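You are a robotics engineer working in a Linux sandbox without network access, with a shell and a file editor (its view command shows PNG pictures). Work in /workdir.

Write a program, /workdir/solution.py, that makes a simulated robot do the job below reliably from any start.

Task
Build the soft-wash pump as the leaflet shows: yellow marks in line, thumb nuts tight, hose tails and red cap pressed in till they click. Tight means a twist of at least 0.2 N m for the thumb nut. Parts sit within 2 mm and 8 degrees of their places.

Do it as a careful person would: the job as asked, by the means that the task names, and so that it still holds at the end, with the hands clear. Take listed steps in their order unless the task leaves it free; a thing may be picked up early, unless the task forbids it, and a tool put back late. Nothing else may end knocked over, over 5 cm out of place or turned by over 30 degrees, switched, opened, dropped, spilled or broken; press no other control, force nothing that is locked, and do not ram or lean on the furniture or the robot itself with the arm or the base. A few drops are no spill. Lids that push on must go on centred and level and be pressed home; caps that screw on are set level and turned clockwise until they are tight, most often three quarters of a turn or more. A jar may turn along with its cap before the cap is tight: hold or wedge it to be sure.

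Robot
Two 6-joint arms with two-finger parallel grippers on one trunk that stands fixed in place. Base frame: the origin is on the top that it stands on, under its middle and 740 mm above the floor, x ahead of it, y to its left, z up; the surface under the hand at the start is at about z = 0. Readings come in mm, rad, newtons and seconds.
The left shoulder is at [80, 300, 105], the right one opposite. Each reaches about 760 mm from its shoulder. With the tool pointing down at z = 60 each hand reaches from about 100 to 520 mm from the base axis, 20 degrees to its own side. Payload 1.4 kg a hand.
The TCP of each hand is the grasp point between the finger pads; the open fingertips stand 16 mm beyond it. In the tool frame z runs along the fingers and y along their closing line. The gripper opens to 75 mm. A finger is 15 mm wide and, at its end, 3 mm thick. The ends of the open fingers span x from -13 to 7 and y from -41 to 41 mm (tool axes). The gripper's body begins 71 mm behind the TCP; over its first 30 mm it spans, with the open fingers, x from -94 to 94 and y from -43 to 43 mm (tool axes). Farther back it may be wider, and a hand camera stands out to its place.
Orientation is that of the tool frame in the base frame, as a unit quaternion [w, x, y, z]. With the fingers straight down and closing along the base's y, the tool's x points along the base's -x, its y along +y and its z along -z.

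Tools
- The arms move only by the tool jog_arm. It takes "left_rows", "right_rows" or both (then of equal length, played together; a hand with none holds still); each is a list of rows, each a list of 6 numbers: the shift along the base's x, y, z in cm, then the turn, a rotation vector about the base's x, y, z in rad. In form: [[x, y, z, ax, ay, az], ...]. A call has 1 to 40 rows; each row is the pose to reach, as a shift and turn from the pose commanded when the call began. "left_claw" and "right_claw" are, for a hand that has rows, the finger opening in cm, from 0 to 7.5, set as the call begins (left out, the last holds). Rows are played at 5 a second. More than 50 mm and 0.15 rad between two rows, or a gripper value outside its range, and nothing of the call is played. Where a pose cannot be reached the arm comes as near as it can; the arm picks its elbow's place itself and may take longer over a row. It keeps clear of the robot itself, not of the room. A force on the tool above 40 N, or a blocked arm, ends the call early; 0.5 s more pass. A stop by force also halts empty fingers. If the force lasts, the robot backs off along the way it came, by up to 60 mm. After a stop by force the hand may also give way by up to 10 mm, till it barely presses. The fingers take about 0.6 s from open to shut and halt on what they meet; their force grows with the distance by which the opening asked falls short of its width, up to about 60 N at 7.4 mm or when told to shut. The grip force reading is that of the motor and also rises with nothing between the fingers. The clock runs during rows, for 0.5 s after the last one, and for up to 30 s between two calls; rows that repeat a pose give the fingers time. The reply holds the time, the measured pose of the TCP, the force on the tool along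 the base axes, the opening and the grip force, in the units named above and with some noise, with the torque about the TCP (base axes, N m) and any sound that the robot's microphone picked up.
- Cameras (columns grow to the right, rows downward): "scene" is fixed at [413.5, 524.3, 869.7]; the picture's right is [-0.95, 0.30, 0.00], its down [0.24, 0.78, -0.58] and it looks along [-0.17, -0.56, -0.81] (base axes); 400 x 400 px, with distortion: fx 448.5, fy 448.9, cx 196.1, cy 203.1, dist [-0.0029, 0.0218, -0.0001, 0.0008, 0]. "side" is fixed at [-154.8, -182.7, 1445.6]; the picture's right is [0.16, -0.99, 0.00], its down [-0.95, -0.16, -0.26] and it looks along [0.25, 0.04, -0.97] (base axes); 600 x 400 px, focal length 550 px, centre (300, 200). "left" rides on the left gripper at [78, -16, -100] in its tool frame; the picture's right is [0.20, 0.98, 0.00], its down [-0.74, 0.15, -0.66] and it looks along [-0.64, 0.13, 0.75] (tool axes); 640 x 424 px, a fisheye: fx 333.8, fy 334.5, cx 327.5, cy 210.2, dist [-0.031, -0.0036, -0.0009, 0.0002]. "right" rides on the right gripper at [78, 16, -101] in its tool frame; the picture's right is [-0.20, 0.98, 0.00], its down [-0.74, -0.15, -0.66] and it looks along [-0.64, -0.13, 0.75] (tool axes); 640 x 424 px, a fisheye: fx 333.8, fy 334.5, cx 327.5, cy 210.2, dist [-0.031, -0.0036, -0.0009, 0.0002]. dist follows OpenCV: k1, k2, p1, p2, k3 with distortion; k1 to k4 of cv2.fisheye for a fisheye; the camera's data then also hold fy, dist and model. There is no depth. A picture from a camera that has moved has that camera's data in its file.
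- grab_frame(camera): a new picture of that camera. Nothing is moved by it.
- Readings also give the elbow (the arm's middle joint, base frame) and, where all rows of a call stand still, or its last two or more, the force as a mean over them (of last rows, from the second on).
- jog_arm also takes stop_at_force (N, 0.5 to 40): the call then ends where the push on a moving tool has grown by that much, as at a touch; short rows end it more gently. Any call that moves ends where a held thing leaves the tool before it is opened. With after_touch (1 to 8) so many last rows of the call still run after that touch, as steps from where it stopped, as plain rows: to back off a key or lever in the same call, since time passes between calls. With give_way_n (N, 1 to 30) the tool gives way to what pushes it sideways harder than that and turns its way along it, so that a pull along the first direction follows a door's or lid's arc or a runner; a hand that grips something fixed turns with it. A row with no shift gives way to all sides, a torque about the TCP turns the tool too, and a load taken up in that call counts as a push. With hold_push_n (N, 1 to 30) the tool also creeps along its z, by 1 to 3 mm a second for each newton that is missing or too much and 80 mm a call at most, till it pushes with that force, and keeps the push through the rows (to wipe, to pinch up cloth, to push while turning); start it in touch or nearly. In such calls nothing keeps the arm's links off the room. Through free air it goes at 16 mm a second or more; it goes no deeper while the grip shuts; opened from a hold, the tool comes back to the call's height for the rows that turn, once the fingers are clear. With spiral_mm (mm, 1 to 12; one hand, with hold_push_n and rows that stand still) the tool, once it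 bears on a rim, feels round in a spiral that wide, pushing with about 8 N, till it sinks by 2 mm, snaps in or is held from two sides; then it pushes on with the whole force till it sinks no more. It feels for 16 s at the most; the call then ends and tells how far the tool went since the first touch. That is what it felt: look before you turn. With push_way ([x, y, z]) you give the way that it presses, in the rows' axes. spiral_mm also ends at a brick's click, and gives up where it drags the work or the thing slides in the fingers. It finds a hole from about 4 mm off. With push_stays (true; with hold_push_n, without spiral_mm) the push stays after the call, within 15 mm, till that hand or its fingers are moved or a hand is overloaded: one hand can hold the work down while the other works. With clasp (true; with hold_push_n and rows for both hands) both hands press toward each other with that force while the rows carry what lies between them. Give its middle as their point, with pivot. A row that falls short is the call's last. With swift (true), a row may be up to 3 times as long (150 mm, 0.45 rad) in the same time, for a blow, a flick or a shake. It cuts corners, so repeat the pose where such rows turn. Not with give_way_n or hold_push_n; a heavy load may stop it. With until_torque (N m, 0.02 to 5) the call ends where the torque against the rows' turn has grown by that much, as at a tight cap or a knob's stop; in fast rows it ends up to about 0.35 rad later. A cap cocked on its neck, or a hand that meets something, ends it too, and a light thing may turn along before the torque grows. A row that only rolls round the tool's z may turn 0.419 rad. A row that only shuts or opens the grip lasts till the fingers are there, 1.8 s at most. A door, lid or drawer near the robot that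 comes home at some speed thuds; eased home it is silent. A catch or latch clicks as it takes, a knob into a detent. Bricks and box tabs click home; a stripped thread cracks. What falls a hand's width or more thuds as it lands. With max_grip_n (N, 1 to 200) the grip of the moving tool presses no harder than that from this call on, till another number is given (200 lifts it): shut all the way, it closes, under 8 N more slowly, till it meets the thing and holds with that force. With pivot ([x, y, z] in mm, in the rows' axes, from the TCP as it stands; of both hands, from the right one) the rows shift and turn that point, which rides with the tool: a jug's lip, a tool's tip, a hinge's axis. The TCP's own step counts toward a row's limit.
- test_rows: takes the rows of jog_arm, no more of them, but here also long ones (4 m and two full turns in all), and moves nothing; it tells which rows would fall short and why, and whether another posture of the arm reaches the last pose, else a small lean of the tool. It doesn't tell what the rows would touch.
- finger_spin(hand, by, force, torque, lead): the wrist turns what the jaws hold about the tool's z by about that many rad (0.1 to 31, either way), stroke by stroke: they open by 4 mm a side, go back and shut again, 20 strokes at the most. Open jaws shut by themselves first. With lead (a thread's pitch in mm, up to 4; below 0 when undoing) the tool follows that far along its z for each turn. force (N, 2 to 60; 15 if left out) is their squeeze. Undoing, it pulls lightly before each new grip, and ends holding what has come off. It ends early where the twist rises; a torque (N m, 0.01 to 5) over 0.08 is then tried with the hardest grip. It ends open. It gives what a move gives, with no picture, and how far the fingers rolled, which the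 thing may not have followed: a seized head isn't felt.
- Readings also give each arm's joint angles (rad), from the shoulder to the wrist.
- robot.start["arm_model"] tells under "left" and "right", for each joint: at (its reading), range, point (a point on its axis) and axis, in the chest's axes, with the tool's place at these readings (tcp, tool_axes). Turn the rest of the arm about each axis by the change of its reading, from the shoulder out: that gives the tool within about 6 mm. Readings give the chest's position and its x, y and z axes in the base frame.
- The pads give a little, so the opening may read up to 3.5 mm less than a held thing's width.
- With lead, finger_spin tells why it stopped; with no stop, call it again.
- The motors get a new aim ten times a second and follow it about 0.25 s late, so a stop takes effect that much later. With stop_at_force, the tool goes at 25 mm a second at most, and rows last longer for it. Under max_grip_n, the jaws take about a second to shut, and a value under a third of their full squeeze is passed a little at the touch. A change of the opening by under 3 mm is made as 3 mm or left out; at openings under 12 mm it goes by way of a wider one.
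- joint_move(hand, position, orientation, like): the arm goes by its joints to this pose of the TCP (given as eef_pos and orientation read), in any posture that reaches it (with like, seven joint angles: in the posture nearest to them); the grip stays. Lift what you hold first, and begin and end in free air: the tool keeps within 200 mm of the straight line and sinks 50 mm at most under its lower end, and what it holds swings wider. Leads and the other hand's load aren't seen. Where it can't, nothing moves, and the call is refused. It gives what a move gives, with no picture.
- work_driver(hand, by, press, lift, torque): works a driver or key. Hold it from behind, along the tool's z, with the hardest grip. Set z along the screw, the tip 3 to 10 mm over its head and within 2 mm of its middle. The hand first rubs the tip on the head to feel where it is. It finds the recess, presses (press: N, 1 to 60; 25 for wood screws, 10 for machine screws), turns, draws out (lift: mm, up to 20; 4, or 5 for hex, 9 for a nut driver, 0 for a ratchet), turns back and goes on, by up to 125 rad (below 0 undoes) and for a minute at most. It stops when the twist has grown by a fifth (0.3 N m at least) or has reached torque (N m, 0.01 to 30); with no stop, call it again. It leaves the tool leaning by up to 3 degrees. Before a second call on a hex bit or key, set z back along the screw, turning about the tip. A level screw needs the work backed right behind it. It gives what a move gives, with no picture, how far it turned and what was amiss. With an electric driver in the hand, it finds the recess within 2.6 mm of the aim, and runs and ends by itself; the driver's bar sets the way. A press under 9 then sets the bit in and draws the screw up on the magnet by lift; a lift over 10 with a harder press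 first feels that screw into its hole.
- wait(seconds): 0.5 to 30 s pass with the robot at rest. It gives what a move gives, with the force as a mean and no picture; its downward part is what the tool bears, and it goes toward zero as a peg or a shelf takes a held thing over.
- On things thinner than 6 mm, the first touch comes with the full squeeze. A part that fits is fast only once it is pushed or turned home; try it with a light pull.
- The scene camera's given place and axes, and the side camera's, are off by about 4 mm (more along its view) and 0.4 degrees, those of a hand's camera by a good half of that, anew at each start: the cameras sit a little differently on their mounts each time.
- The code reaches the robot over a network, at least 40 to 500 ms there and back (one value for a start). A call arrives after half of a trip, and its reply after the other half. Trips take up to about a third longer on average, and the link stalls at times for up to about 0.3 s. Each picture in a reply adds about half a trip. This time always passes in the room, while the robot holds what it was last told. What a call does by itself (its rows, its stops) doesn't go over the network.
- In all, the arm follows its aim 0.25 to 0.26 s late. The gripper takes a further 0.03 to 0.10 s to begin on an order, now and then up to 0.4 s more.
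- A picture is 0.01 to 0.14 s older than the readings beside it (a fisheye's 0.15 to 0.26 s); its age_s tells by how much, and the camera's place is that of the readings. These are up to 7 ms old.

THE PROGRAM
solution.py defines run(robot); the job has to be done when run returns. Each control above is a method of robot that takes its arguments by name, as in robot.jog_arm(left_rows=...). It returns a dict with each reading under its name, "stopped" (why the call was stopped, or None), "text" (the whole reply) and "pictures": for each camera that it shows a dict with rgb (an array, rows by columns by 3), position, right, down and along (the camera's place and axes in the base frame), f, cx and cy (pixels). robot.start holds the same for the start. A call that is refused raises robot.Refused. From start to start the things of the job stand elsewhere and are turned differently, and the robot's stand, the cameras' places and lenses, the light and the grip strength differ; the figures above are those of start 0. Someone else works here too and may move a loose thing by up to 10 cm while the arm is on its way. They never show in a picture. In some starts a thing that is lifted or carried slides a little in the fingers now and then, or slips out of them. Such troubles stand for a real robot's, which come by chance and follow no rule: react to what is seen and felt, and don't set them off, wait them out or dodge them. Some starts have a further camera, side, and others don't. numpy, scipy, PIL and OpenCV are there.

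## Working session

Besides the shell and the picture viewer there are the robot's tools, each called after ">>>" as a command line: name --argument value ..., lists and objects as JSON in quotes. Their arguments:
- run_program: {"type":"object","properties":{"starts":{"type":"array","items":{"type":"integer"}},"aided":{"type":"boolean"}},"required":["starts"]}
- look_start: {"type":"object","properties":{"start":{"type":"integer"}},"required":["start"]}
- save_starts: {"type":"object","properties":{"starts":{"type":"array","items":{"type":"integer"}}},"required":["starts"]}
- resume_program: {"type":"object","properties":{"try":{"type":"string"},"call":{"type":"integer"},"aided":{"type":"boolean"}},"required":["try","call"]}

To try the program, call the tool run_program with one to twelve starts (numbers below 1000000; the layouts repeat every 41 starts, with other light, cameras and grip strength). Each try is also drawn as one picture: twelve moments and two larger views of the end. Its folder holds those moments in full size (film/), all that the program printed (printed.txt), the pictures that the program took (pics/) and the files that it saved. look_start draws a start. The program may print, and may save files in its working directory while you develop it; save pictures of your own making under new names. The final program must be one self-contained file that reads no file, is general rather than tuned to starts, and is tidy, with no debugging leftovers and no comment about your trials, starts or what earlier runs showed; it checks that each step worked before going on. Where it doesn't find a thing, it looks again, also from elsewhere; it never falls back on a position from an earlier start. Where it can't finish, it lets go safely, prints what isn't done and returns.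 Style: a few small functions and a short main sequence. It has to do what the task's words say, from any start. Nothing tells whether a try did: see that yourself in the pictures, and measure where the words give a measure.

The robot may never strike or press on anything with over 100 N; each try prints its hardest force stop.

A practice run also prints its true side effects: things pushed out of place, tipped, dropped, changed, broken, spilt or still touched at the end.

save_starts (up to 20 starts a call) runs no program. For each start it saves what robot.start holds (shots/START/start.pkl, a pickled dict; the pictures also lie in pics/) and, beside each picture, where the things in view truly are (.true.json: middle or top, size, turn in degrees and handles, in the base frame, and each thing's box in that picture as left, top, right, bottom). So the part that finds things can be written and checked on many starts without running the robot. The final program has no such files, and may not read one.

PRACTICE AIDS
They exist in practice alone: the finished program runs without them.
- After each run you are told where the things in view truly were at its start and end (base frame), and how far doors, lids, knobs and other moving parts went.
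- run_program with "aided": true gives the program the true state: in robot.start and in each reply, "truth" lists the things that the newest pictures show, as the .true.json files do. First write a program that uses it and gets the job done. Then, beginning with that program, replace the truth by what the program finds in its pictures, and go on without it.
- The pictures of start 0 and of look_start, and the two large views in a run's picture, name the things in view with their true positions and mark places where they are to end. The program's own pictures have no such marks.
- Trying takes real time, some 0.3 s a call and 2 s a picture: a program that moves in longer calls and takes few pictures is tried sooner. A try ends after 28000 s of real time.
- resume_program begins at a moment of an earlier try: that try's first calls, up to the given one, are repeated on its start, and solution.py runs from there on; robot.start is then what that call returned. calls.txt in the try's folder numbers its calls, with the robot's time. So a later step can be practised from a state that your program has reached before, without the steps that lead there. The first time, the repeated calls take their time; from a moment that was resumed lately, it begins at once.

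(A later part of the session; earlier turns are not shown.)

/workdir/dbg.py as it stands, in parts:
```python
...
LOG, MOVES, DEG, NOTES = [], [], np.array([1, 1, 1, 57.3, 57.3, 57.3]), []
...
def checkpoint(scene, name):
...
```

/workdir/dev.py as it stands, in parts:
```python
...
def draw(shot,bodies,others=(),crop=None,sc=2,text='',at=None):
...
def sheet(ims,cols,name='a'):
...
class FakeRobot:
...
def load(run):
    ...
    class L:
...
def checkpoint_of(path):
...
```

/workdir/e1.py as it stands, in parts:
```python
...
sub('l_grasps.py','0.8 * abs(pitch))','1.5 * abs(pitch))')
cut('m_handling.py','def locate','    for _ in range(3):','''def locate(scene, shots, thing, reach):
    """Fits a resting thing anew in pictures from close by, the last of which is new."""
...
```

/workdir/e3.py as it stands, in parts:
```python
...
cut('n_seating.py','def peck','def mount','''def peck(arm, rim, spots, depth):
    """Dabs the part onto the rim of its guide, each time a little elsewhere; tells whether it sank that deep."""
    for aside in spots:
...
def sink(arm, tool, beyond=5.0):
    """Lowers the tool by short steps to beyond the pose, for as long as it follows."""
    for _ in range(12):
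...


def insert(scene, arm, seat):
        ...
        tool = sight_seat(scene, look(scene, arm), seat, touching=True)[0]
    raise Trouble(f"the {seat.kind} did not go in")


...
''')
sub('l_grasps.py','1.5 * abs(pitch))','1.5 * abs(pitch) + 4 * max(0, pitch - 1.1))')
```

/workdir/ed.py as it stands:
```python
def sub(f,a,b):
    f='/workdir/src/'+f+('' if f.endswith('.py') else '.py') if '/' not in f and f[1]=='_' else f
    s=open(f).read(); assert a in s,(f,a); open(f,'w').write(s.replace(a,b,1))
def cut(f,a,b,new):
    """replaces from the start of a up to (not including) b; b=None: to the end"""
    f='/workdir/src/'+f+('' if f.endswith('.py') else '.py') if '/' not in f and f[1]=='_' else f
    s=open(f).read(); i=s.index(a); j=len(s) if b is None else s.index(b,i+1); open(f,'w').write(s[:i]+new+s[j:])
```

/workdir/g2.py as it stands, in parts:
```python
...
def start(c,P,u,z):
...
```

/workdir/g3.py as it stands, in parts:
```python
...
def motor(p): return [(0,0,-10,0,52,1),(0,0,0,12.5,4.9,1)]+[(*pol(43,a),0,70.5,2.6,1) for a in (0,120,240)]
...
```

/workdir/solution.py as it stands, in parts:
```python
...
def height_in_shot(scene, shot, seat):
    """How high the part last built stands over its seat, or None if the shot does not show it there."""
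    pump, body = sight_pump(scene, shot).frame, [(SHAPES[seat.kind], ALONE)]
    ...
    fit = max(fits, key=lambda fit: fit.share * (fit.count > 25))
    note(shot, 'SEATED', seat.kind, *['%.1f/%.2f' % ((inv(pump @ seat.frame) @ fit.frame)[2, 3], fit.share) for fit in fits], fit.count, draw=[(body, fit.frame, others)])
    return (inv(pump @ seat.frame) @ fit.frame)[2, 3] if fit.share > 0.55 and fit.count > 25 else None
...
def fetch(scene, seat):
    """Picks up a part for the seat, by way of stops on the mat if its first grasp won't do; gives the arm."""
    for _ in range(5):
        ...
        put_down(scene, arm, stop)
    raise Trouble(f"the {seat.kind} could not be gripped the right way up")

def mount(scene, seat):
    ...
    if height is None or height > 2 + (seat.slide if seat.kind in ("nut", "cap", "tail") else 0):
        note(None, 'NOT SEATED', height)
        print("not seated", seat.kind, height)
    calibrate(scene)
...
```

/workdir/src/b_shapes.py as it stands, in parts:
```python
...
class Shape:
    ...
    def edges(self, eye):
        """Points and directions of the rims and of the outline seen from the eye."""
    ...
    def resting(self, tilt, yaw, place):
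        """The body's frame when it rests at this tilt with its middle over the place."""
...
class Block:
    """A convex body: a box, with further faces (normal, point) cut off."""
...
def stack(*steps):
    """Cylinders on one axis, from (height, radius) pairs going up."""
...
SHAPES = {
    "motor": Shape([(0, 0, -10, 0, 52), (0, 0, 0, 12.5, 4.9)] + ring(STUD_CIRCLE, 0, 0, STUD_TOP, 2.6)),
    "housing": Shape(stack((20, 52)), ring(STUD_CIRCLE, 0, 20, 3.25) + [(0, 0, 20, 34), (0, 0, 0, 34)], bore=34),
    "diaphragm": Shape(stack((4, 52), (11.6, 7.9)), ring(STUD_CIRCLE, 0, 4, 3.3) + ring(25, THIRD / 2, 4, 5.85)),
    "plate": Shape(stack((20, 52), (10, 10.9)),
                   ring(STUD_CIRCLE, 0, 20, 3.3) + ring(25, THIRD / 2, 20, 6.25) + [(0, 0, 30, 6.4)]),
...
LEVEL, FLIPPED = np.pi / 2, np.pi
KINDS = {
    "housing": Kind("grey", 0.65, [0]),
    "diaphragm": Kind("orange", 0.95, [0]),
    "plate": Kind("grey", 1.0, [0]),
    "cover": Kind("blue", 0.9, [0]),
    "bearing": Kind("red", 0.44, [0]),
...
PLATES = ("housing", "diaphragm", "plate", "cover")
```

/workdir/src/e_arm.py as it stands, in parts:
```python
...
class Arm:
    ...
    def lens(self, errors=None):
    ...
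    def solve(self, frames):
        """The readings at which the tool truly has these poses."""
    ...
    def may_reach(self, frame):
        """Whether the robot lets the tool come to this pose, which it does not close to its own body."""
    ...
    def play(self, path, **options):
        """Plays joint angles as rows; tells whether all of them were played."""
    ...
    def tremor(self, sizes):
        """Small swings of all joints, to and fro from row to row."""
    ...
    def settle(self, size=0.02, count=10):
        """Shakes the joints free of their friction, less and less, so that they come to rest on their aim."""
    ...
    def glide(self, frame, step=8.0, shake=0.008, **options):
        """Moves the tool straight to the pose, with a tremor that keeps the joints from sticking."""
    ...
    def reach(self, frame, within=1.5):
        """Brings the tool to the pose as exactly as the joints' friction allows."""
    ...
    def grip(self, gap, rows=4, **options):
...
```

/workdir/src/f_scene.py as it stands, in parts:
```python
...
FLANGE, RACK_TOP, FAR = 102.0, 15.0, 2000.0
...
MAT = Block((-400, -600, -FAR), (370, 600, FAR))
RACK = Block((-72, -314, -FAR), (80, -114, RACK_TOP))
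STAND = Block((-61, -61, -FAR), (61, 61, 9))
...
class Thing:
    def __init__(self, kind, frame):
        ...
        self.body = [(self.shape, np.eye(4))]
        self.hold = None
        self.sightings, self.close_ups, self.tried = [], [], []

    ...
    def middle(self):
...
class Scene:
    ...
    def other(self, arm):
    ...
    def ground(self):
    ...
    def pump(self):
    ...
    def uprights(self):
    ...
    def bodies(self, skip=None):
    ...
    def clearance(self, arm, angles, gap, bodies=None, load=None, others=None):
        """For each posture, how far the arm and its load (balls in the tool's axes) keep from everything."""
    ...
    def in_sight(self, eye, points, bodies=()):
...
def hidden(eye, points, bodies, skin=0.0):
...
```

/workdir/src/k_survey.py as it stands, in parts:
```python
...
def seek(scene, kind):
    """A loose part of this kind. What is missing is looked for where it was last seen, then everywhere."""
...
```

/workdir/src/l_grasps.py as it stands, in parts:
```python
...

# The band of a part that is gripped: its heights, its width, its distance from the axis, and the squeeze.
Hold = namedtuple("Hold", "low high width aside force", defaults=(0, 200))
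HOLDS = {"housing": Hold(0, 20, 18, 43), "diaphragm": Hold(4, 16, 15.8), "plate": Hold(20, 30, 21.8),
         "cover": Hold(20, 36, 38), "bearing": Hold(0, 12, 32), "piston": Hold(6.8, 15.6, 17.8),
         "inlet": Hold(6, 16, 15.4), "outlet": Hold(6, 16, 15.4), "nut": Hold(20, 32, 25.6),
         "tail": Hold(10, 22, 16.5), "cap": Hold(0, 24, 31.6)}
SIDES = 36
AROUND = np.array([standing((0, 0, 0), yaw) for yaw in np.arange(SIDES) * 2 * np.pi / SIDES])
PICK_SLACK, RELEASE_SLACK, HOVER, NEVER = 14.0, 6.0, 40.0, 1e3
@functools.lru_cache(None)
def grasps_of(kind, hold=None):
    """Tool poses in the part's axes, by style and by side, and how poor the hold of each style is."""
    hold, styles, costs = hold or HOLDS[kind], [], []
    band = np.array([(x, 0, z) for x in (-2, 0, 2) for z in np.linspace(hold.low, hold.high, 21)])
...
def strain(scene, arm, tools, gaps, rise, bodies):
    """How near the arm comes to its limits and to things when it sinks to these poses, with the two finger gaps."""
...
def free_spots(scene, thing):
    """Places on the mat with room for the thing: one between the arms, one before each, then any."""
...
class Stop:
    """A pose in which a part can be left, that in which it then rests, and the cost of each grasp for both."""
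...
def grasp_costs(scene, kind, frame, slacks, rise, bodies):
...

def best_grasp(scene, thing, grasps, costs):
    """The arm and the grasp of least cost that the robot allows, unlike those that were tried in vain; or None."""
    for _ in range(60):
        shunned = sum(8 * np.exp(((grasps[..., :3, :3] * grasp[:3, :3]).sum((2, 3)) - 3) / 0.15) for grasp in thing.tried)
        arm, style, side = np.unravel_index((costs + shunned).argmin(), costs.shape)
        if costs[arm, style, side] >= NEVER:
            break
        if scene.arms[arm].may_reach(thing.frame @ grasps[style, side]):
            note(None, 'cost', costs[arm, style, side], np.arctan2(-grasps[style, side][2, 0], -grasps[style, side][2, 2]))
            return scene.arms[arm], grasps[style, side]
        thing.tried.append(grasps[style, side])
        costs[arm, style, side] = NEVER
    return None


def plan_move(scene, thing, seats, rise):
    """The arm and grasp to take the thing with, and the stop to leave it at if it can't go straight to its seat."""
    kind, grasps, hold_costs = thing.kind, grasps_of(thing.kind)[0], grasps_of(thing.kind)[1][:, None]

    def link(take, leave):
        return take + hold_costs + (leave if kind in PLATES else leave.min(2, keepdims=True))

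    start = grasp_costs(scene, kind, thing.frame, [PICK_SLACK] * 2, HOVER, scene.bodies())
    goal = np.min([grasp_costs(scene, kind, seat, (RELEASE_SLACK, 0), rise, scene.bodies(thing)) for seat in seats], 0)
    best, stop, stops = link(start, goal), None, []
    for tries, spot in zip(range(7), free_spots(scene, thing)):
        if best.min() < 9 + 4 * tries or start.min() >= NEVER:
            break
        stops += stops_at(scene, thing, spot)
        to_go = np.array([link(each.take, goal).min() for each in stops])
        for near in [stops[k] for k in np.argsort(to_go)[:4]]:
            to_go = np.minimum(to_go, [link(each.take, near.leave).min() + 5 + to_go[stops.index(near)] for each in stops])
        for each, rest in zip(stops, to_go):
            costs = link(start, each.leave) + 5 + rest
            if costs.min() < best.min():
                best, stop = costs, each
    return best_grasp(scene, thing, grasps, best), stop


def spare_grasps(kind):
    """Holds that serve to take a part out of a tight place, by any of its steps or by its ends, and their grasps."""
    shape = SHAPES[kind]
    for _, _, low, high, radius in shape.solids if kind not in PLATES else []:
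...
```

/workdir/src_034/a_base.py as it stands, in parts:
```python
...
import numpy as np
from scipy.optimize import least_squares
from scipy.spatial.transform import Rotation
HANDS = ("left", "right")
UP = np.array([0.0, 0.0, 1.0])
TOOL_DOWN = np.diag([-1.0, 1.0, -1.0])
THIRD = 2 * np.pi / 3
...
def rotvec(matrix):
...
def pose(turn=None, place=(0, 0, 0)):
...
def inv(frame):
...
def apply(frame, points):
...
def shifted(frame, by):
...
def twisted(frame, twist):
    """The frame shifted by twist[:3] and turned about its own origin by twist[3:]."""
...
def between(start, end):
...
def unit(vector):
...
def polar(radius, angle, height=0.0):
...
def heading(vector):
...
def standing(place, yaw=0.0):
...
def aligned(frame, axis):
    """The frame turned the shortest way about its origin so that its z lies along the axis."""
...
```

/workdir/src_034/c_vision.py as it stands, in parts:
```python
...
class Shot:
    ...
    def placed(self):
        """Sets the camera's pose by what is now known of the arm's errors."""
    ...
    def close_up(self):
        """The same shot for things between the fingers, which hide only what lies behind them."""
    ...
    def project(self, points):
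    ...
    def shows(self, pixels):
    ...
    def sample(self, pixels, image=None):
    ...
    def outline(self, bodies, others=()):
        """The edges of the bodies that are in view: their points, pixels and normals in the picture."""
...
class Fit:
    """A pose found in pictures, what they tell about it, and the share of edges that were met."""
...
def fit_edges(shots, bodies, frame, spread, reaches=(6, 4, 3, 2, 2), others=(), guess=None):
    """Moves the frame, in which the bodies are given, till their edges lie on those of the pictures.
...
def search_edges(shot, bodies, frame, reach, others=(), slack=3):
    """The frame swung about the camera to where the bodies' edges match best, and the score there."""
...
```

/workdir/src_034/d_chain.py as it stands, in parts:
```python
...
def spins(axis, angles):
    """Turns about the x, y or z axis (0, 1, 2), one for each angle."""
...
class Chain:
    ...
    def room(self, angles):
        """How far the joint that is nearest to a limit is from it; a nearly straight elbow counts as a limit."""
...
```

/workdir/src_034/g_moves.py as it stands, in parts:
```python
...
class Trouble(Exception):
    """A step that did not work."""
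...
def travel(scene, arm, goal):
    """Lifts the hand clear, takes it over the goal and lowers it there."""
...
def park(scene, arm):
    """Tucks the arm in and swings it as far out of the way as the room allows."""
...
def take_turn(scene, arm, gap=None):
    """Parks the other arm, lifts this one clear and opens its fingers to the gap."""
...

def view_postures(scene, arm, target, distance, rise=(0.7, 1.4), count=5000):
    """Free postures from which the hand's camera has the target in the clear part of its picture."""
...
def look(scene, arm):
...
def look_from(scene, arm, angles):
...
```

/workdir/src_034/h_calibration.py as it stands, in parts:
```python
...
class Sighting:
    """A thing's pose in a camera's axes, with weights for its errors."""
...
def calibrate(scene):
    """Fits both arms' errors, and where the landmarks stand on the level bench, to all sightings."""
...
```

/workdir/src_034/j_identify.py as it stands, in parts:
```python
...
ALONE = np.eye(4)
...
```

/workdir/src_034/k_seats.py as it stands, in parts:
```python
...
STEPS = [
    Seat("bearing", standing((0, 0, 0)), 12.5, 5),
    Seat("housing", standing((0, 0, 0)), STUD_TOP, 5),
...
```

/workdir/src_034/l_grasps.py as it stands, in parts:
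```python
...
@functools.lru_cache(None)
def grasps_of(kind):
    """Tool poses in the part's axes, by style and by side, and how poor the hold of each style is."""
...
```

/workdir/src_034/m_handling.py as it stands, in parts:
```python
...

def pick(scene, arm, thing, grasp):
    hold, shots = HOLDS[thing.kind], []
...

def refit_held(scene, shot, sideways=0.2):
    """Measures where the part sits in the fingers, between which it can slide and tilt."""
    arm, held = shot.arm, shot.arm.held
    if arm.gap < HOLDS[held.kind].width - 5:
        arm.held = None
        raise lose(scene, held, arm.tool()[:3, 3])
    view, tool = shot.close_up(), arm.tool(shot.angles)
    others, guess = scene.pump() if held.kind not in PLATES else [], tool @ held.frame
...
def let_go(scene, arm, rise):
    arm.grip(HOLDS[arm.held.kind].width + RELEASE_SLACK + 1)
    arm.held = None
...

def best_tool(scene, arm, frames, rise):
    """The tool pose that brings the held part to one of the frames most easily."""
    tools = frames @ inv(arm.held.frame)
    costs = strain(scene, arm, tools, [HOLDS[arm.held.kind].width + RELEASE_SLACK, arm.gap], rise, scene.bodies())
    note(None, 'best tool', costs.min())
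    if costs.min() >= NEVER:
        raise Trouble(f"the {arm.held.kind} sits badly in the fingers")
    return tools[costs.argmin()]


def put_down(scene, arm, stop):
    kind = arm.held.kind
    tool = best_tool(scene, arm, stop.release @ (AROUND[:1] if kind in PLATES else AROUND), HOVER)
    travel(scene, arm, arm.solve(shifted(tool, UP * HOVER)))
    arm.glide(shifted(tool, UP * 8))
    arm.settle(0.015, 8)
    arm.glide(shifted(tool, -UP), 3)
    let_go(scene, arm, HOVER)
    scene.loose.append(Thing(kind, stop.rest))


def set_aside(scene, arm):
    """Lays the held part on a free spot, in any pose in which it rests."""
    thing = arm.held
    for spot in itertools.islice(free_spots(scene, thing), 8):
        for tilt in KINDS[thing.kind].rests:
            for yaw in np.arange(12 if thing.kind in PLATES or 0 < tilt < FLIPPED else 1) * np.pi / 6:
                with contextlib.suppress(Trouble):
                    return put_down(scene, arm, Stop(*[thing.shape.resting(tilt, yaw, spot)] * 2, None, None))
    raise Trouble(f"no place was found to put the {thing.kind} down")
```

```bash
cd /workdir && cat > q.py <<'E'
from dev import *
np.set_printoptions(precision=2)
for r,kind,x in ((124,'tail',441),(125,'tail',433),(131,'tail',328)):
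    sc=checkpoint_of(f'runs/034_start{r}/cp_0.pkl'); sc.built+=[(SHAPES[s.kind],s.frame) for s in STEPS[:15]]
    t=[t for t in sc.loose if t.kind==kind and abs(t.middle[0]-x)<2][0]
    print(r,(sc.leaflet)[:2,3])
    n=5000; d=sc.dice.uniform
    for gap in (18,24,32,50):
        yaw,pit,rol,h,dep=d(-np.pi,np.pi,n),d(-1.1,1.1,n),d(-.6,.6,n),d(4,38,n) if gap<50 else d(19,23,n),d(9,14,n)
        T=np.tile(np.eye(4),(n,1,1)); T[:,:3,:3]=spins(2,yaw)@spins(0,rol)@spins(1,pit)@TOOL_DOWN; T[:,:3,3]=apply(t.frame,np.outer(h,UP))-T[:,:3,2]*dep[:,None]-2.5*T[:,:3,0]
        c=np.min([strain(sc,arm,T,[gap,gap],HOVER,sc.bodies()) for arm in sc.arms],0); g=c<NEVER
        skew=np.degrees(np.arcsin(np.abs(T[:,:3,1]@t.frame[:3,2])))
        print('  gap',gap,g.sum(),np.c_[skew,np.degrees(np.c_[pit,rol]),h,c][np.argsort(c)[:min(4,g.sum())]].round(0).astype(int).tolist())
E
timeout 500 python3 q.py
```

```text
124 [175.  -3.]
  gap 18 13 [[2, -5, 4, 37, 1], [3, -15, 7, 33, 2], [9, -10, -4, 34, 2], [18, 2, 3, 36, 3]]
  gap 24 7 [[37, 2, -9, 36, 2], [14, -17, 10, 35, 4], [12, 9, 4, 36, 4], [12, -12, 11, 31, 5]]
  gap 32 0 []
  gap 50 20 [[75, -17, -1, 21, 1], [67, -14, 2, 22, 1], [82, -2, -6, 21, 1], [75, -20, 1, 22, 1]]
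125 [172.  12.]
  gap 18 0 []
  gap 24 1 [[27, -10, -29, 14, 5]]
  gap 32 1 [[43, -16, -20, 14, 4]]
  gap 50 1 [[80, 6, 10, 20, 8]]
131 [172.   0.]
  gap 18 0 []
  gap 24 0 []
  gap 32 0 []
  gap 50 1 [[74, -33, -6, 20, 4]]
```

```bash
cd /workdir && cat > q2_.py <<'E'
from dev import *
ims=[]
for r,kind,x in ((124,'tail',441),(125,'tail',433),(131,'tail',328)):
    sc=checkpoint_of(f'runs/034_start{r}/cp_0.pkl'); arms,L=load(f'034_start{r}')
    t=[t for t in sc.loose if t.kind==kind and abs(t.middle[0]-x)<2][0]
    c=[]
    for i in range(40):
        s=L[i]; s.arm=sc.arms[HANDS.index(s.e['h'])]; s.placed(); v=s.frame[:3,3]-t.middle
        if s.shows(s.project(t.middle))[0] and sc.in_sight(s.frame[:3,3],t.middle[None],sc.pump())[0]: c.append((np.linalg.norm(v)/unit(v)[2],i,s))
    for _,i,s in sorted(c)[:2]:
        im=draw(s,[(t.shape,t.frame)],crop=130,sc=3,text=f'{r} #{i}'); m=s.outline([(t.shape,t.frame)])[1]; m=(m.min(0)+m.max(0))/2
        for lo,hi,z in (((-72,-314),(80,-114),15),((-61,-61),(61,61),9)):
            P=np.array([(lo[0],lo[1],z),(hi[0],lo[1],z),(hi[0],hi[1],z),(lo[0],hi[1],z),(lo[0],lo[1],z)],float)
            for u in s.project(apply(sc.ground(),np.vstack([np.linspace(a,b,40) for a,b in zip(P,P[1:])]))): cv2.circle(im,tuple(np.round((u-m)*3+195).astype(int)),1,(0,0,255),-1)
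        ims.append(im)
sheet(ims[::2]+ims[1::2],3)
E
timeout 200 python3 q2_.py
```

```text
(no output)
```

View /workdir/v/a.png

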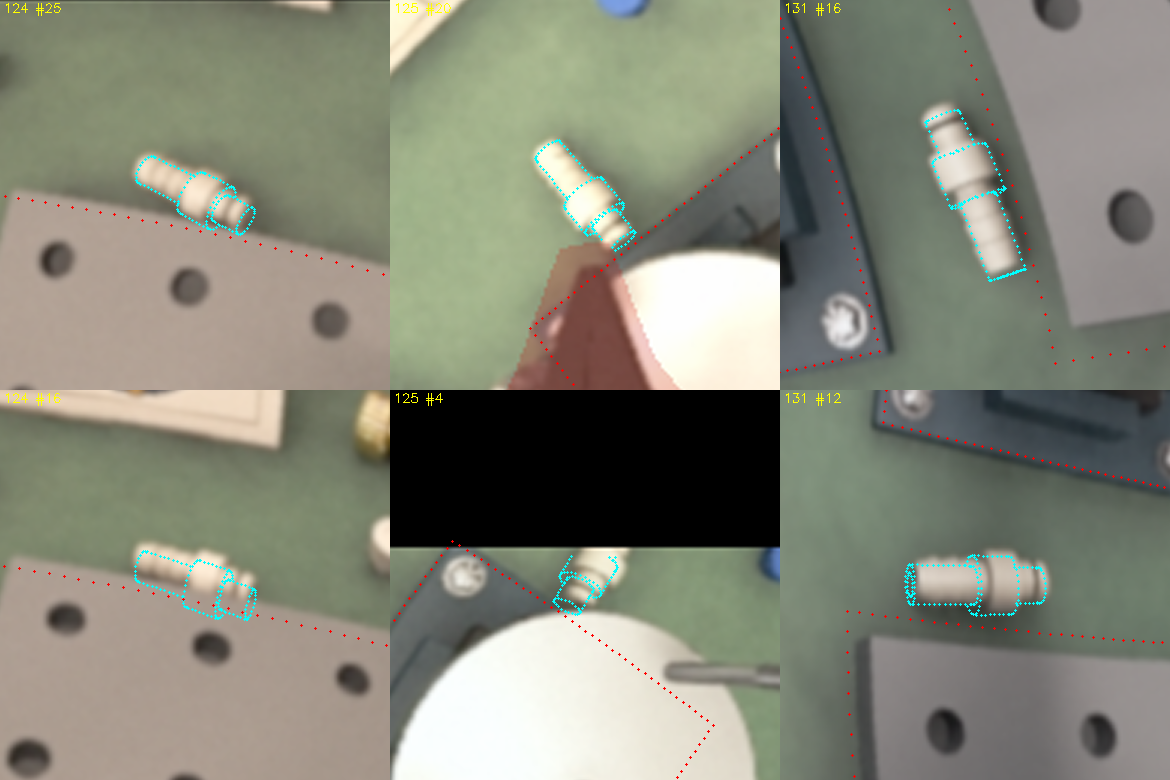

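```bash
cd /workdir && cat > q2_.py <<'E'
from dev import *
ims=[]
for r in range(123,135):
    sc=checkpoint_of(f'runs/034_start{r}/cp_0.pkl'); arms,L=load(f'034_start{r}')
    mid=apply(sc.ground(),(4,-214,15)); c=[]
    for i in range(36):
        s=L[i]; s.arm=sc.arms[HANDS.index(s.e['h'])]; s.placed(); v=s.frame[:3,3]-mid
        P=apply(sc.ground(),[(x,y,15) for x in (-72,0,80) for y in (-314,-214,-114)])
        c.append((-s.shows(s.project(P)).sum(),np.linalg.norm(v)/unit(v)[2]**2,i,s))
    s=sorted(c)[0][3]
    g=np.stack(np.meshgrid(np.arange(-334,-94.),np.arange(-96,104.)),-1); P=apply(sc.ground(),np.c_[g[...,1].ravel(),g[...,0].ravel(),np.full(g.size//2,15.)])
    im=s.sample(s.project(P).reshape(g.shape)); im=(255*(im[:,:,::-1].clip(0,255)/255)**.65).astype(np.uint8).copy()
    cv2.rectangle(im,(20,24),(220,176),(0,0,255),1); cv2.putText(im,str(r),(3,12),0,.4,(0,255,255)); ims.append(im)
sheet(ims,4)
E
timeout 300 python3 q2_.py
```

```text
(no output)
```

View /workdir/v/a.png

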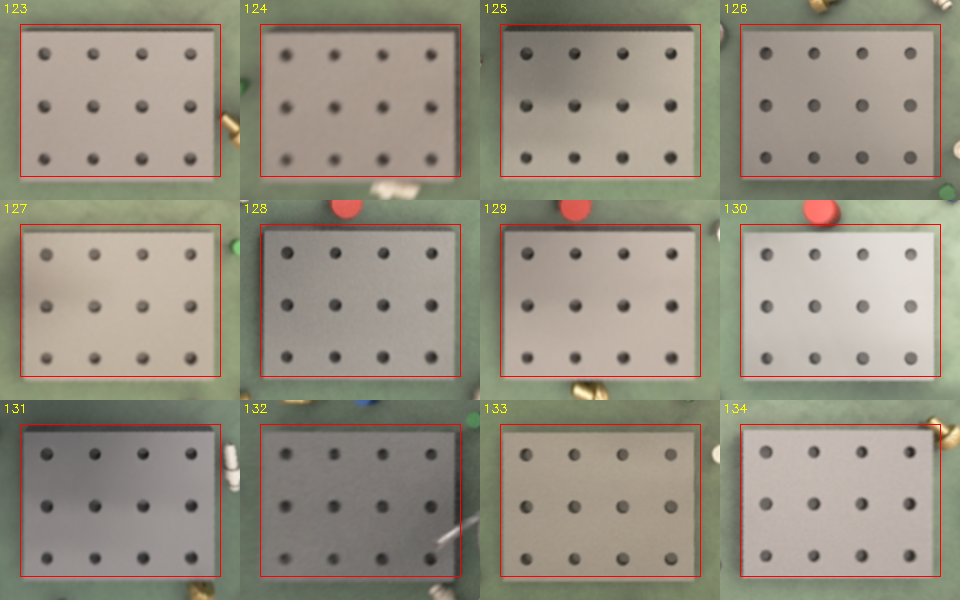

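```bash
cd /workdir && python3 - <<'E'
from ed import *
sub('f_scene','Block((-72, -314, -FAR), (80, -114, RACK_TOP))','Block((-65, -312, -FAR), (85, -120, RACK_TOP))')
sub('a_base','import least_squares','import differential_evolution, least_squares')
cut('l_grasps','def best_grasp(','def plan_move(','''def shunned(thing, grasps):
    """A cost for grasps that are like those that were tried in vain."""
    return sum(8 * np.exp(((grasps[..., :3, :3] * grasp[:3, :3]).sum((-2, -1)) - 3) / 0.15) for grasp in thing.tried)


''')
cut('l_grasps','    return best_grasp(scene, thing, grasps, best), stop',None,'''    for _ in range(60):
        arm, style, side = np.unravel_index((best + shunned(thing, grasps)).argmin(), best.shape)
        if best[arm, style, side] >= NEVER:
            break
        if scene.arms[arm].may_reach(thing.frame @ grasps[style, side]):
            note(None, 'cost', best[arm, style, side], start[arm, style, side], np.arctan2(-grasps[style, side][2, 0], -grasps[style, side][2, 2]))
            return Move(scene.arms[arm], grasps[style, side], HOLDS[kind], stop)
        thing.tried.append(grasps[style, side])
        best[arm, style, side] = NEVER
    return None


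def plan_rescue(scene, thing):
    """A move that only gets a small part out of a tight place, gripped askew by any of its steps or by its ends."""
    def tools(values):
        yaw, roll, pitch, height, depth = values.reshape(5, -1)
        frames = np.tile(np.eye(4), (len(yaw), 1, 1))
        frames[:, :3, :3] = spins(2, yaw) @ spins(0, roll) @ spins(1, pitch) @ TOOL_DOWN
        frames[:, :3, 3] = apply(thing.frame, np.outer(height, UP)) - frames[:, :3, 2] * depth[:, None] - 2.5 * frames[:, :3, 0]
        return frames

    def cost(values, arm, hold):
        frames = tools(values)
        paths = arm.solve(np.concatenate([pose(None, UP * height) @ frames for height in (0, 15, HOVER)]))
        clear = scene.clearance(arm, paths, hold.width + PICK_SLACK, others=scene.other(arm).home)
        clear = np.minimum(clear, 40 * arm.chain.room(paths) - 1).reshape(3, -1).min(0)
        skew = np.arcsin(np.abs(frames[:, :3, 1] @ thing.frame[:3, 2])) - LEVEL * (hold.width == thing.shape.height)
        return 4 * skew ** 2 + 4 * values[1] ** 2 - clear.clip(None, 3.5) + shunned(thing, inv(thing.frame) @ frames) / 4

    half, options = thing.shape.height / 2, []
    holds = [Hold(low, high, 2 * radius) for _, _, low, high, radius in thing.shape.solids]
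    for arm, hold in itertools.product(scene.arms, holds + [Hold(half - 4, half + 4, 2 * half)]):
        bounds = [(-np.pi, np.pi), (-0.5, 0.5), (-1.1, 1.1), (hold.low + 3, hold.high - 3), (8, 13)]
        best = differential_evolution(cost, bounds, (arm, hold), "randtobest1bin", 30, 20, polish=False, vectorized=True,
                                      updating="deferred", seed=scene.dice)
        note(None, 'RESCUE', arm.name, hold.width, best.fun, best.x)
        options.append((best.fun, Move(arm, inv(thing.frame) @ tools(best.x)[0], hold, None)))
    least, move = min(options, key=lambda option: option[0])
    return move if least < 2 else None
''')
sub('l_grasps','def grasps_of(kind, hold=None):','def grasps_of(kind):')
sub('l_grasps','hold or HOLDS[kind]','HOLDS[kind]')
sub('l_grasps','SIDES = 36','Move = namedtuple("Move", "arm grasp hold stop")\nSIDES = 36')
sub('l_grasps','''"""The arm and grasp to take the thing with, and the stop to leave it at if it can't go straight to its seat."""''','''"""The move that takes the thing toward its seat, with the stop to leave it at if it can't go straight there."""''')
E
cat > q.py <<'E'
from dev import *
np.set_printoptions(precision=2)
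def note(s,*a,**k): print('  ',*[round(float(x),2) if isinstance(x,float) else x for x in a])
import dev; dev.note=note
for r,kind,x in ((124,'tail',441),(125,'tail',433),(126,'nut',454),(131,'tail',328)):
    sc=checkpoint_of(f'runs/034_start{r}/cp_0.pkl'); sc.built+=[(SHAPES[s.kind],s.frame) for s in STEPS[:15]]
    t=[t for t in sc.loose if t.kind==kind and abs(t.middle[0]-x)<2][0]; t.tried=[]; sc.loose=[t]
    print(r,'regular',grasp_costs(sc,t.kind,t.frame,[14,14],HOVER,sc.bodies()).min((1,2)))
    t0=time.time(); m=plan_rescue(sc,t); print(m and (m.arm.name,m.hold.width),time.time()-t0)
E
timeout 500 python3 q.py | awk '!/RESCUE/ || $4<4'
```

```text
124 regular [1000. 1000.]
   RESCUE right 10.4 3.85 [-2.11 -0.29  0.03  3.04 12.91]
   RESCUE right 16.5 3.54 [ 0.77  0.48 -0.66 13.3  12.85]
   RESCUE right 10.8 0.62 [ 0.58  0.2  -0.13 38.55 12.91]
   RESCUE right 42.0 -3.13 [ 0.   -0.07 -0.02 21.95 12.74]
('right', np.float64(42.0)) 13.45409107208252
125 regular [1000. 1000.]
   RESCUE left 10.4 1.19 [-0.28 -0.48 -0.2   5.38 12.82]
   RESCUE left 16.5 -0.55 [-0.53 -0.29 -0.22 18.28 12.93]
   RESCUE left 10.8 0.78 [-0.39 -0.41 -0.11 26.13 12.77]
   RESCUE left 42.0 -0.45 [ 1.45  0.2   0.18 21.41 12.96]
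   RESCUE right 16.5 1.95 [ 0.77  0.41 -0.31 18.56 12.74]
   RESCUE right 10.8 2.27 [ 0.82  0.29 -0.36 37.49 12.53]
   RESCUE right 42.0 0.88 [-1.45 -0.21  0.36 21.97 12.83]
('left', np.float64(16.5)) 25.333289623260498
126 regular [1000. 1000.]
   RESCUE left 11.7 -0.73 [-0.73 -0.43 -0.68  3.26 12.51]
   RESCUE left 25.6 -1.57 [-0.9  -0.37 -0.5  24.77 12.94]
   RESCUE left 32.0 -3.5 [-1.82 -0.02 -0.53 15.4  10.27]
   RESCUE right 11.7 1.2 [ 0.51  0.46 -0.68  3.21 10.5 ]
   RESCUE right 25.6 0.11 [ 0.5   0.42 -0.47 24.4  12.9 ]
   RESCUE right 32.0 -3.5 [ 1.32  0.02 -0.5  15.16  9.03]
('left', np.float64(32.0)) 17.676023244857788
131 regular [1000. 1000.]
   RESCUE left 10.4 -3.41 [-0.04  0.02 -0.5   3.04 12.57]
   RESCUE left 16.5 -0.55 [-0.1  -0.03 -0.79 13.22 12.75]
   RESCUE left 10.8 -2.34 [-0.11 -0.06 -0.81 25.24 12.54]
   RESCUE left 42.0 1.03 [-1.3   0.24 -0.52 21.12 12.82]
   RESCUE right 10.4 -3.5 [ 0.09  0.03  0.1   3.88 12.89]
   RESCUE right 16.5 -0.37 [ 0.02 -0.03  0.07 13.11 12.66]
   RESCUE right 10.8 -1.19 [-0.15 -0.03 -0.8  32.35 12.08]
   RESCUE right 42.0 -3.45 [ 1.62 -0.06 -0.64 21.09 11.96]
('right', np.float64(10.4)) 25.420501232147217
```

```bash
cd /workdir && python3 - <<'E'
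from ed import *
cut('m_handling','def pick(','def refit_held(','''def pick(scene, thing, move):
    arm, grasp, hold, _ = move
    thing.tried.append(grasp)
    take_turn(scene, arm, hold.width + PICK_SLACK)
    shots = [look_from(scene, arm, arm.solve(shifted(thing.frame @ grasp, UP * HOVER)))]
    inspect(scene, shots[0], thing)
    locate(scene, shots, thing, 8)
    arm.glide(shifted(thing.frame @ grasp, UP * 12))
    arm.settle(0.015, 8)
    shots.append(look(scene, arm))
    locate(scene, shots, thing, 8)
    arm.reach(thing.frame @ grasp)
    shots.append(look(scene, arm))
    locate(scene, shots, thing, 4)
    found = inv(arm.tool()) @ thing.frame
    arm.grip(0)
    note(None, 'gap', arm.gap, hold.width, arm.reply[arm.name + '_gripper_force'])
    if not -4.5 < arm.gap - hold.width < 2.5:
        arm.grip(hold.width + PICK_SLACK)
        arm.glide(shifted(arm.tool(), UP * HOVER))
        thing.close_ups = []
        raise Trouble(f"the {thing.kind} was missed")
    arm.held = Thing(thing.kind, squeezed(found, grasp, hold))
    arm.held.width = hold.width
    scene.loose.remove(thing)
    arm.glide(shifted(arm.tool(arm.aim), UP * HOVER), 12, 0)
    refit_held(scene, look(scene, arm), 1.0)


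def squeezed(frame, grasp, hold):
    """A part's frame in the tool's axes once the closing fingers have centred it and turned it square."""
    band = pose(None, UP * (hold.low + hold.high) / 2)
    frame = aligned(frame @ band, unit(frame[:3, 2] * ((0, 1, 0) if abs(frame[1, 2]) > 0.85 else (1, 0, 1))))
    frame[1, 3] = (inv(grasp) @ band)[1, 3]
    return frame @ inv(band)


def check_grip(scene, arm):
    if arm.gap < arm.held.width - 5:
        thing, arm.held = arm.held, None
        raise lose(scene, thing, arm.tool()[:3, 3])


''')
sub('m_handling','''    if arm.gap < HOLDS[held.kind].width - 5:
        arm.held = None
        raise lose(scene, held, arm.tool()[:3, 3])
''','''    check_grip(scene, arm)
''')
sub('m_handling','arm.grip(HOLDS[arm.held.kind].width + RELEASE_SLACK + 1)','arm.grip(arm.held.width + RELEASE_SLACK + 1)')
cut('m_handling','def best_tool(',None,'''def best_tool(scene, arm, frames, rise):
    """The tool pose that brings the held part to one of the frames most easily, or None."""
    tools = frames @ inv(arm.held.frame)
    costs = strain(scene, arm, tools, [arm.held.width + RELEASE_SLACK, arm.gap], rise, scene.bodies())
    if costs.min() < NEVER: note(None, 'best tool', costs.min())
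    return tools[costs.argmin()] if costs.min() < NEVER else None


def other_stops(scene, thing):
    """Any stops at which the thing can rest, on free spots."""
    for spot in itertools.islice(free_spots(scene, thing), 8):
        for tilt in KINDS[thing.kind].rests:
            for yaw in np.arange(12 if thing.kind in PLATES or 0 < tilt < FLIPPED else 1) * np.pi / 6:
                yield Stop(*[thing.shape.resting(tilt, yaw, spot)] * 2, None, None)


def put_down(scene, arm, *planned):
    """Leaves the held part at the planned stop, or else at any other."""
    kind = arm.held.kind
    for stop in itertools.chain(planned, other_stops(scene, arm.held)):
        tool = best_tool(scene, arm, stop.release @ (AROUND[:1] if kind in PLATES else AROUND), HOVER)
        if tool is not None:
            break
    else:
        raise Trouble(f"no place was found to put the {kind} down")
    park(scene, scene.other(arm))
    travel(scene, arm, arm.solve(shifted(tool, UP * HOVER)))
    check_grip(scene, arm)
    arm.glide(shifted(tool, UP * 8))
    arm.settle(0.015, 8)
    arm.glide(shifted(tool, -UP), 3)
    let_go(scene, arm, HOVER)
    scene.loose.append(Thing(kind, stop.rest))
''')
sub('f_scene','self.hold = None\n','self.width = None\n')
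sub('l_grasps','''# The band of a part that is gripped: its heights, its width, its distance from the axis, and the squeeze.
Hold = namedtuple("Hold", "low high width aside force", defaults=(0, 200))''','''# The band of a part that is gripped: its heights, its width and its distance from the axis.
Hold = namedtuple("Hold", "low high width aside", defaults=(0,))''')
sub('g_moves','def view_postures(scene, arm, target, distance, rise=(0.7, 1.4), count=5000):','def view_postures(scene, arm, target, distance, rise=(0.7, 1.4), count=5000, most=150):')
sub('g_moves','[:150]','[:most]')
E
grep -n "max_grip_n" src/*.py src_034/*.py | cut -c1-120
cat > src/n_seating.py <<'E'


# ---------------------------------------------------------------- seeing a part and its seat

PUMP_SPREAD = np.array([3, 3, 3, 0.012, 0.012, 0.012])
HELD_SPREAD = np.array([2, 2, 2, 0.025, 0.025, 0.025])


def hands_in(scene, shot):
    """The held part and the other arm, which may hide things in a shot that was just taken."""
    return [(arm.held.shape, arm.tool() @ arm.held.frame) for arm in scene.arms if arm.held] + scene.other(shot.arm).body()


def sight_pump(scene, shot):
    """The pose of the pump in a picture from close by; if that shows too little of it, where it was before."""
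    others = hands_in(scene, shot)
    start = search_edges(shot, scene.built, scene.motor.frame, 12, others)[0]
    fit = fit_edges([shot], scene.built, start, PUMP_SPREAD, (5, 4, 3, 2, 2), others, scene.motor.frame)
    note(shot, 'pump', between(scene.motor.frame, fit.frame) * DEG, fit, draw=[(scene.built, fit.frame, others)])
    return fit if fit.share > 0.45 else Fit(scene.motor.frame, np.zeros((6, 6)), 0.0, 0)


def sight_held(scene, arm, shot, pump, offset):
    """How far a picture shows the held part from the offset that it should have from the pump, and the weight of that."""
    guess, shape = pump.frame @ offset, arm.held.shape
    view, others = shot.close_up() if shot.arm is arm else shot, [(body, pump.frame @ at) for body, at in scene.built]
    if shot.arm is not arm:
        others += [(body, guess @ inv(arm.tool() @ arm.held.frame) @ frame) for body, frame in arm.body()]
    stayed, slid = (fit_edges([view], arm.held.body, start, HELD_SPREAD / 2, (4, 3, 2, 2), others, start)
                    for start in (guess, search_edges(view, arm.held.body, guess, 12, others)[0]))
    fit = slid if slid.share > stayed.share + 0.05 else stayed
    note(shot, 'part', between(guess, fit.frame) * DEG, stayed, slid, draw=[(arm.held.body, fit.frame, others)])
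    lever, size = np.eye(6), np.hypot(shape.radius, shape.height / 2)
    lever[:3, 3:] = np.cross(np.eye(3), guess[:3, 3] - pump.frame[:3, 3]).T
    depth = np.r_[guess[:3, 3] - shot.frame[:3, 3], 0, 0, 0] * 0.3 / size
    doubt = (np.linalg.inv(fit.information + np.diag((5 * HELD_SPREAD) ** -2.0)) + np.outer(depth, depth)
             + lever @ np.linalg.inv(pump.information + np.diag(PUMP_SPREAD ** -2.0)) @ lever.T
             + np.diag([0.3] * 3 + [0.4 / size] * 3) ** 2)
    return between(guess, fit.frame), np.linalg.inv(doubt) * (fit.share > 0.45 and fit.count > 12)


def sight_seat(scene, arm, seat, shots):
    """The tool pose that seats the held part, and where the part is from its seat, by the holder's picture and others."""
    check_grip(scene, arm)
    pumps = [sight_pump(scene, shot) for shot in shots]
    part, target = arm.tool() @ arm.held.frame, pumps[0].frame @ seat.frame
    seen = [sight_held(scene, arm, shot, pump, inv(pumps[0].frame) @ part) for shot, pump in zip(shots, pumps)]
    step = np.linalg.solve(sum(weight for _, weight in seen) + np.diag(HELD_SPREAD ** -2.0), sum(w @ miss for miss, w in seen))
    arm.held.frame = inv(arm.tool()) @ twisted(part, step)
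    offset = inv(target) @ twisted(part, step)
    note(shots[0], 'OFFSET', seat.kind, offset[:3, 3] - UP * seat.lead, rotvec(offset[:3, :3]) * 57.3, 'step', step * DEG, arm.force)
    yaw = heading(aligned(offset, UP)[:3, 0])
    yaw = np.round(yaw / THIRD) * THIRD if seat.kind in PLATES else yaw
    return target @ standing((0, 0, 0), yaw) @ inv(arm.held.frame), offset[:3, 3]


def post_watcher(scene, arm, tools):
    """Brings the other hand's camera to see the held part across the holder's view; gives the arms that now see it."""
    watcher, part = scene.other(arm), arm.tool() @ arm.held.frame
    first, others = unit(part[:3, 3] - (arm.tool() @ arm.lens())[:3, 3]), scene.pump() + scene.uprights() + arm.body()

    def merit(angles):
        eye = (watcher.tool(angles) @ watcher.lens())[:3, 3]
        points = apply(part, arm.held.shape.edges(apply(inv(part), eye))[0])
        seen = ~(hidden(eye, points, [(arm.held.shape, part)], 0.35) | hidden(eye, points, others, -2.5))
        return seen.mean() * (np.cross(first, unit(part[:3, 3] - eye)) ** 2).sum() / np.linalg.norm(part[:3, 3] - eye) ** 0.7

    watcher.grip(0, rows=1)
    postures = view_postures(scene, watcher, part[:3, 3], (170, 290), (0.15, 1.0), 15000, 400)
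    for tool in tools:
        if len(postures):
            postures = postures[scene.clearance(watcher, postures, 0, others=arm.solve(tool)) > 15]
    note(None, 'WATCH', len(postures), np.array(sorted(map(merit, postures))[::-1][:3]) * 1000)
    for angles in sorted(postures, key=merit, reverse=True)[:3]:
        with contextlib.suppress(Trouble):
            travel(scene, watcher, angles)
            watcher.settle(0.015, 6)
            return [arm, watcher]
    park(scene, watcher)
    return [arm]


def height_in_shot(scene, shot, seat):
    """How high the part last built stands over its seat, or None if the shot does not show it there."""
    pump, body = sight_pump(scene, shot), [(SHAPES[seat.kind], ALONE)]
    target, others = pump.frame @ seat.frame, [(shape, pump.frame @ at) for shape, at in scene.built[:-1]] + hands_in(scene, shot)
    if pump.share > 0.55:
        scene.motor.sightings.append(Sighting(shot, pump))
    fits = [fit_edges([shot], body, shifted(target, UP * height), [0.4, 0.4, 3, 0.02, 0.02, 0.02], (3, 2, 2), others)
            for height in (0, 3, 6, 10)]
    fit = max(fits, key=lambda fit: fit.share * (fit.count > 20))
    note(shot, 'SEATED', seat.kind, *['%.1f/%.2f' % ((inv(target) @ fit.frame)[2, 3], fit.share) for fit in fits], fit.count, draw=[(body, fit.frame, others)])
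    return (inv(target) @ fit.frame)[2, 3] if fit.share > 0.55 and fit.count > 20 else None


def height_over_seat(scene, arms, seat, most):
    """The least such height in pictures from where the hands are and then from elsewhere, till one is at most so much.

    A part that is not in its seat at all has to be looked for.
    """
    heights = []
    for arm, elsewhere in [(arm, False) for arm in arms] + [(arms[0], True)] * 3:
        postures = view_postures(scene, arm, apply(scene.motor.frame @ seat.frame, UP * 10), (150, 230), (0.5, 1.1)) if elsewhere else []
        if len(postures):
            take_turn(scene, arm)
        height = height_in_shot(scene, look_from(scene, arm, postures[0]) if len(postures) else look(scene, arm), seat)
        heights += [] if height is None else [height]
        if height is not None and height <= most:
            break
    if not heights:
        scene.built.pop()
        raise lose(scene, Thing(seat.kind, seat.frame), scene.motor.middle)
    return min(heights)


# ---------------------------------------------------------------- seating a part

def peck(arm, rim, spots, depth):
    """Dabs the part onto the rim of its guide, each time a little elsewhere; tells whether it sank that deep."""
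    drift = np.zeros(3)
    for aside in spots:
        heights = (2, 3, 3, 3, 2.5, 2, 1, 0, -1.5, -3, -4.5, -6, -6, -6)
        path = arm.solve(np.array([shifted(rim, aside - drift + UP * height) for height in heights]))
        arm.play([*(path + arm.tremor(np.r_[0, 0.018, 0.015, 0.012, [0.009] * 10])), path[-1]])
        miss = arm.tool()[:3, 3] - rim[:3, 3]
        note(None, 'peck', miss, aside, arm.force)
        if miss[2] < -depth:
            return True
        drift += 0.4 * (miss - aside).clip(-2, 2) * (1, 1, 0)
    return False


def sink(arm, tool, shake, beyond=5.0):
    """Lowers the tool by short steps to beyond the pose, for as long as it follows."""
    for _ in range(12):
        height = arm.tool()[2, 3] - tool[2, 3]
        arm.glide(shifted(tool, UP * max(height - 12, -beyond)), 3, shake)
        if height - 12 < -beyond or arm.tool()[2, 3] - tool[2, 3] > height - 2:
            return


def hover(scene, arm, seat, tool, eyes):
    """Holds the part just over its guide, and gives the tool pose that seats it."""
    arm.glide(shifted(tool, UP * (seat.lead + 5)))
    arm.settle()
    return sight_seat(scene, arm, seat, [look(scene, each) for each in eyes])[0]


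def ease_home(scene, arm, seat, tool, eyes):
    """Lowers a part that has met its guide, shaking it if it sticks; tells whether the pictures show it nearly home."""
    for shake in (0.008, 0.018, 0.026):
        sink(arm, tool, shake)
        tool, offset = sight_seat(scene, arm, seat, [look(scene, each) for each in eyes])
        if np.hypot(*offset[:2]) > 3 or not -3 < offset[2] < seat.lead - 0.5:
            return False
        if offset[2] < min(seat.slide + 4, 0.55 * seat.lead):
            return True
        arm.glide(shifted(tool, UP * (offset[2] + min(2, seat.lead - offset[2] - 1))), 3, shake)
    return False


def insert(scene, arm, seat):
    """Brings the held part over its seat and lowers it into or onto its guide; gives the arms that see it."""
    rise = rise_over(seat)
    tool = best_tool(scene, arm, release_frames(scene, seat), rise)
    if tool is None:
        raise Trouble(f"the {seat.kind} sits badly in the fingers")
    shot = look_from(scene, arm, arm.solve(shifted(tool, UP * rise)))
    refit_held(scene, shot)
    tool = sight_seat(scene, arm, seat, [shot])[0]
    arm.glide(shifted(tool, UP * (seat.lead + 5)))
    checkpoint(scene, 'hover%d' % len(scene.built))
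    eyes = post_watcher(scene, arm, [tool, shifted(tool, UP * (rise + 10))])
    for pecks in (2, 5, 8, 12, 16):
        tool = hover(scene, arm, seat, tool, eyes)
        turn = scene.dice.uniform(0, 2 * np.pi)
        spots = [polar(0.6 * np.sqrt(k), turn + 2.4 * k) for k in range(pecks)]
        if peck(arm, shifted(tool, UP * seat.lead), spots, min(2.5, 0.55 * seat.lead)) and ease_home(scene, arm, seat, tool, eyes):
            return eyes
    hover(scene, arm, seat, tool, eyes)
    raise Trouble(f"the {seat.kind} did not go in")


def fetch(scene, seat):
    """Picks up a part for the seat, by way of stops on the mat if its first grasp won't do; gives the arm."""
    for _ in range(6):
        thing = seek(scene, seat.kind)
        move = plan_move(scene, thing, release_frames(scene, seat)[:3 if seat.kind in PLATES else 1], rise_over(seat))
        rescue = plan_rescue(scene, thing) if move is None and seat.kind not in PLATES else None
        if move is None and rescue is None:
            lose(scene, thing, thing.middle)
            raise Trouble(f"no grasp was found for the {seat.kind}")
        note(None, 'PLAN', seat.kind, (move or rescue).arm.name, thing.middle, move and move.stop and move.stop.rest[:3, 3])
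        pick(scene, thing, move or rescue)
        if rescue:
            put_down(scene, rescue.arm)
        elif move.stop:
            put_down(scene, move.arm, move.stop)
        else:
            return move.arm
    raise Trouble(f"the {seat.kind} could not be gripped the right way up")


def mount(scene, seat):
    """Fetches a part and leaves it in its seat. If it stays too high, the fingers take it again and ease it down."""
    arm = fetch(scene, seat)
    for each in scene.arms:
        each.clicks = 0
    eyes = insert(scene, arm, seat)
    held, tool = arm.held, arm.tool(arm.aim)
    let_go(scene, arm, rise_over(seat) + 5)
    scene.built.append((SHAPES[seat.kind], seat.frame))
    most = 1.8 + (seat.slide if seat.kind in ("cap", "tail") else 0)
    height = height_over_seat(scene, eyes[::-1], seat, most)
    if height > most:
        note(None, 'NOT SEATED', height)
        print("not seated", seat.kind, height)
    calibrate(scene)
E
```

```text
src_034/m_handling.py:60:    arm.grip(0, max_grip_n=hold.force)
```

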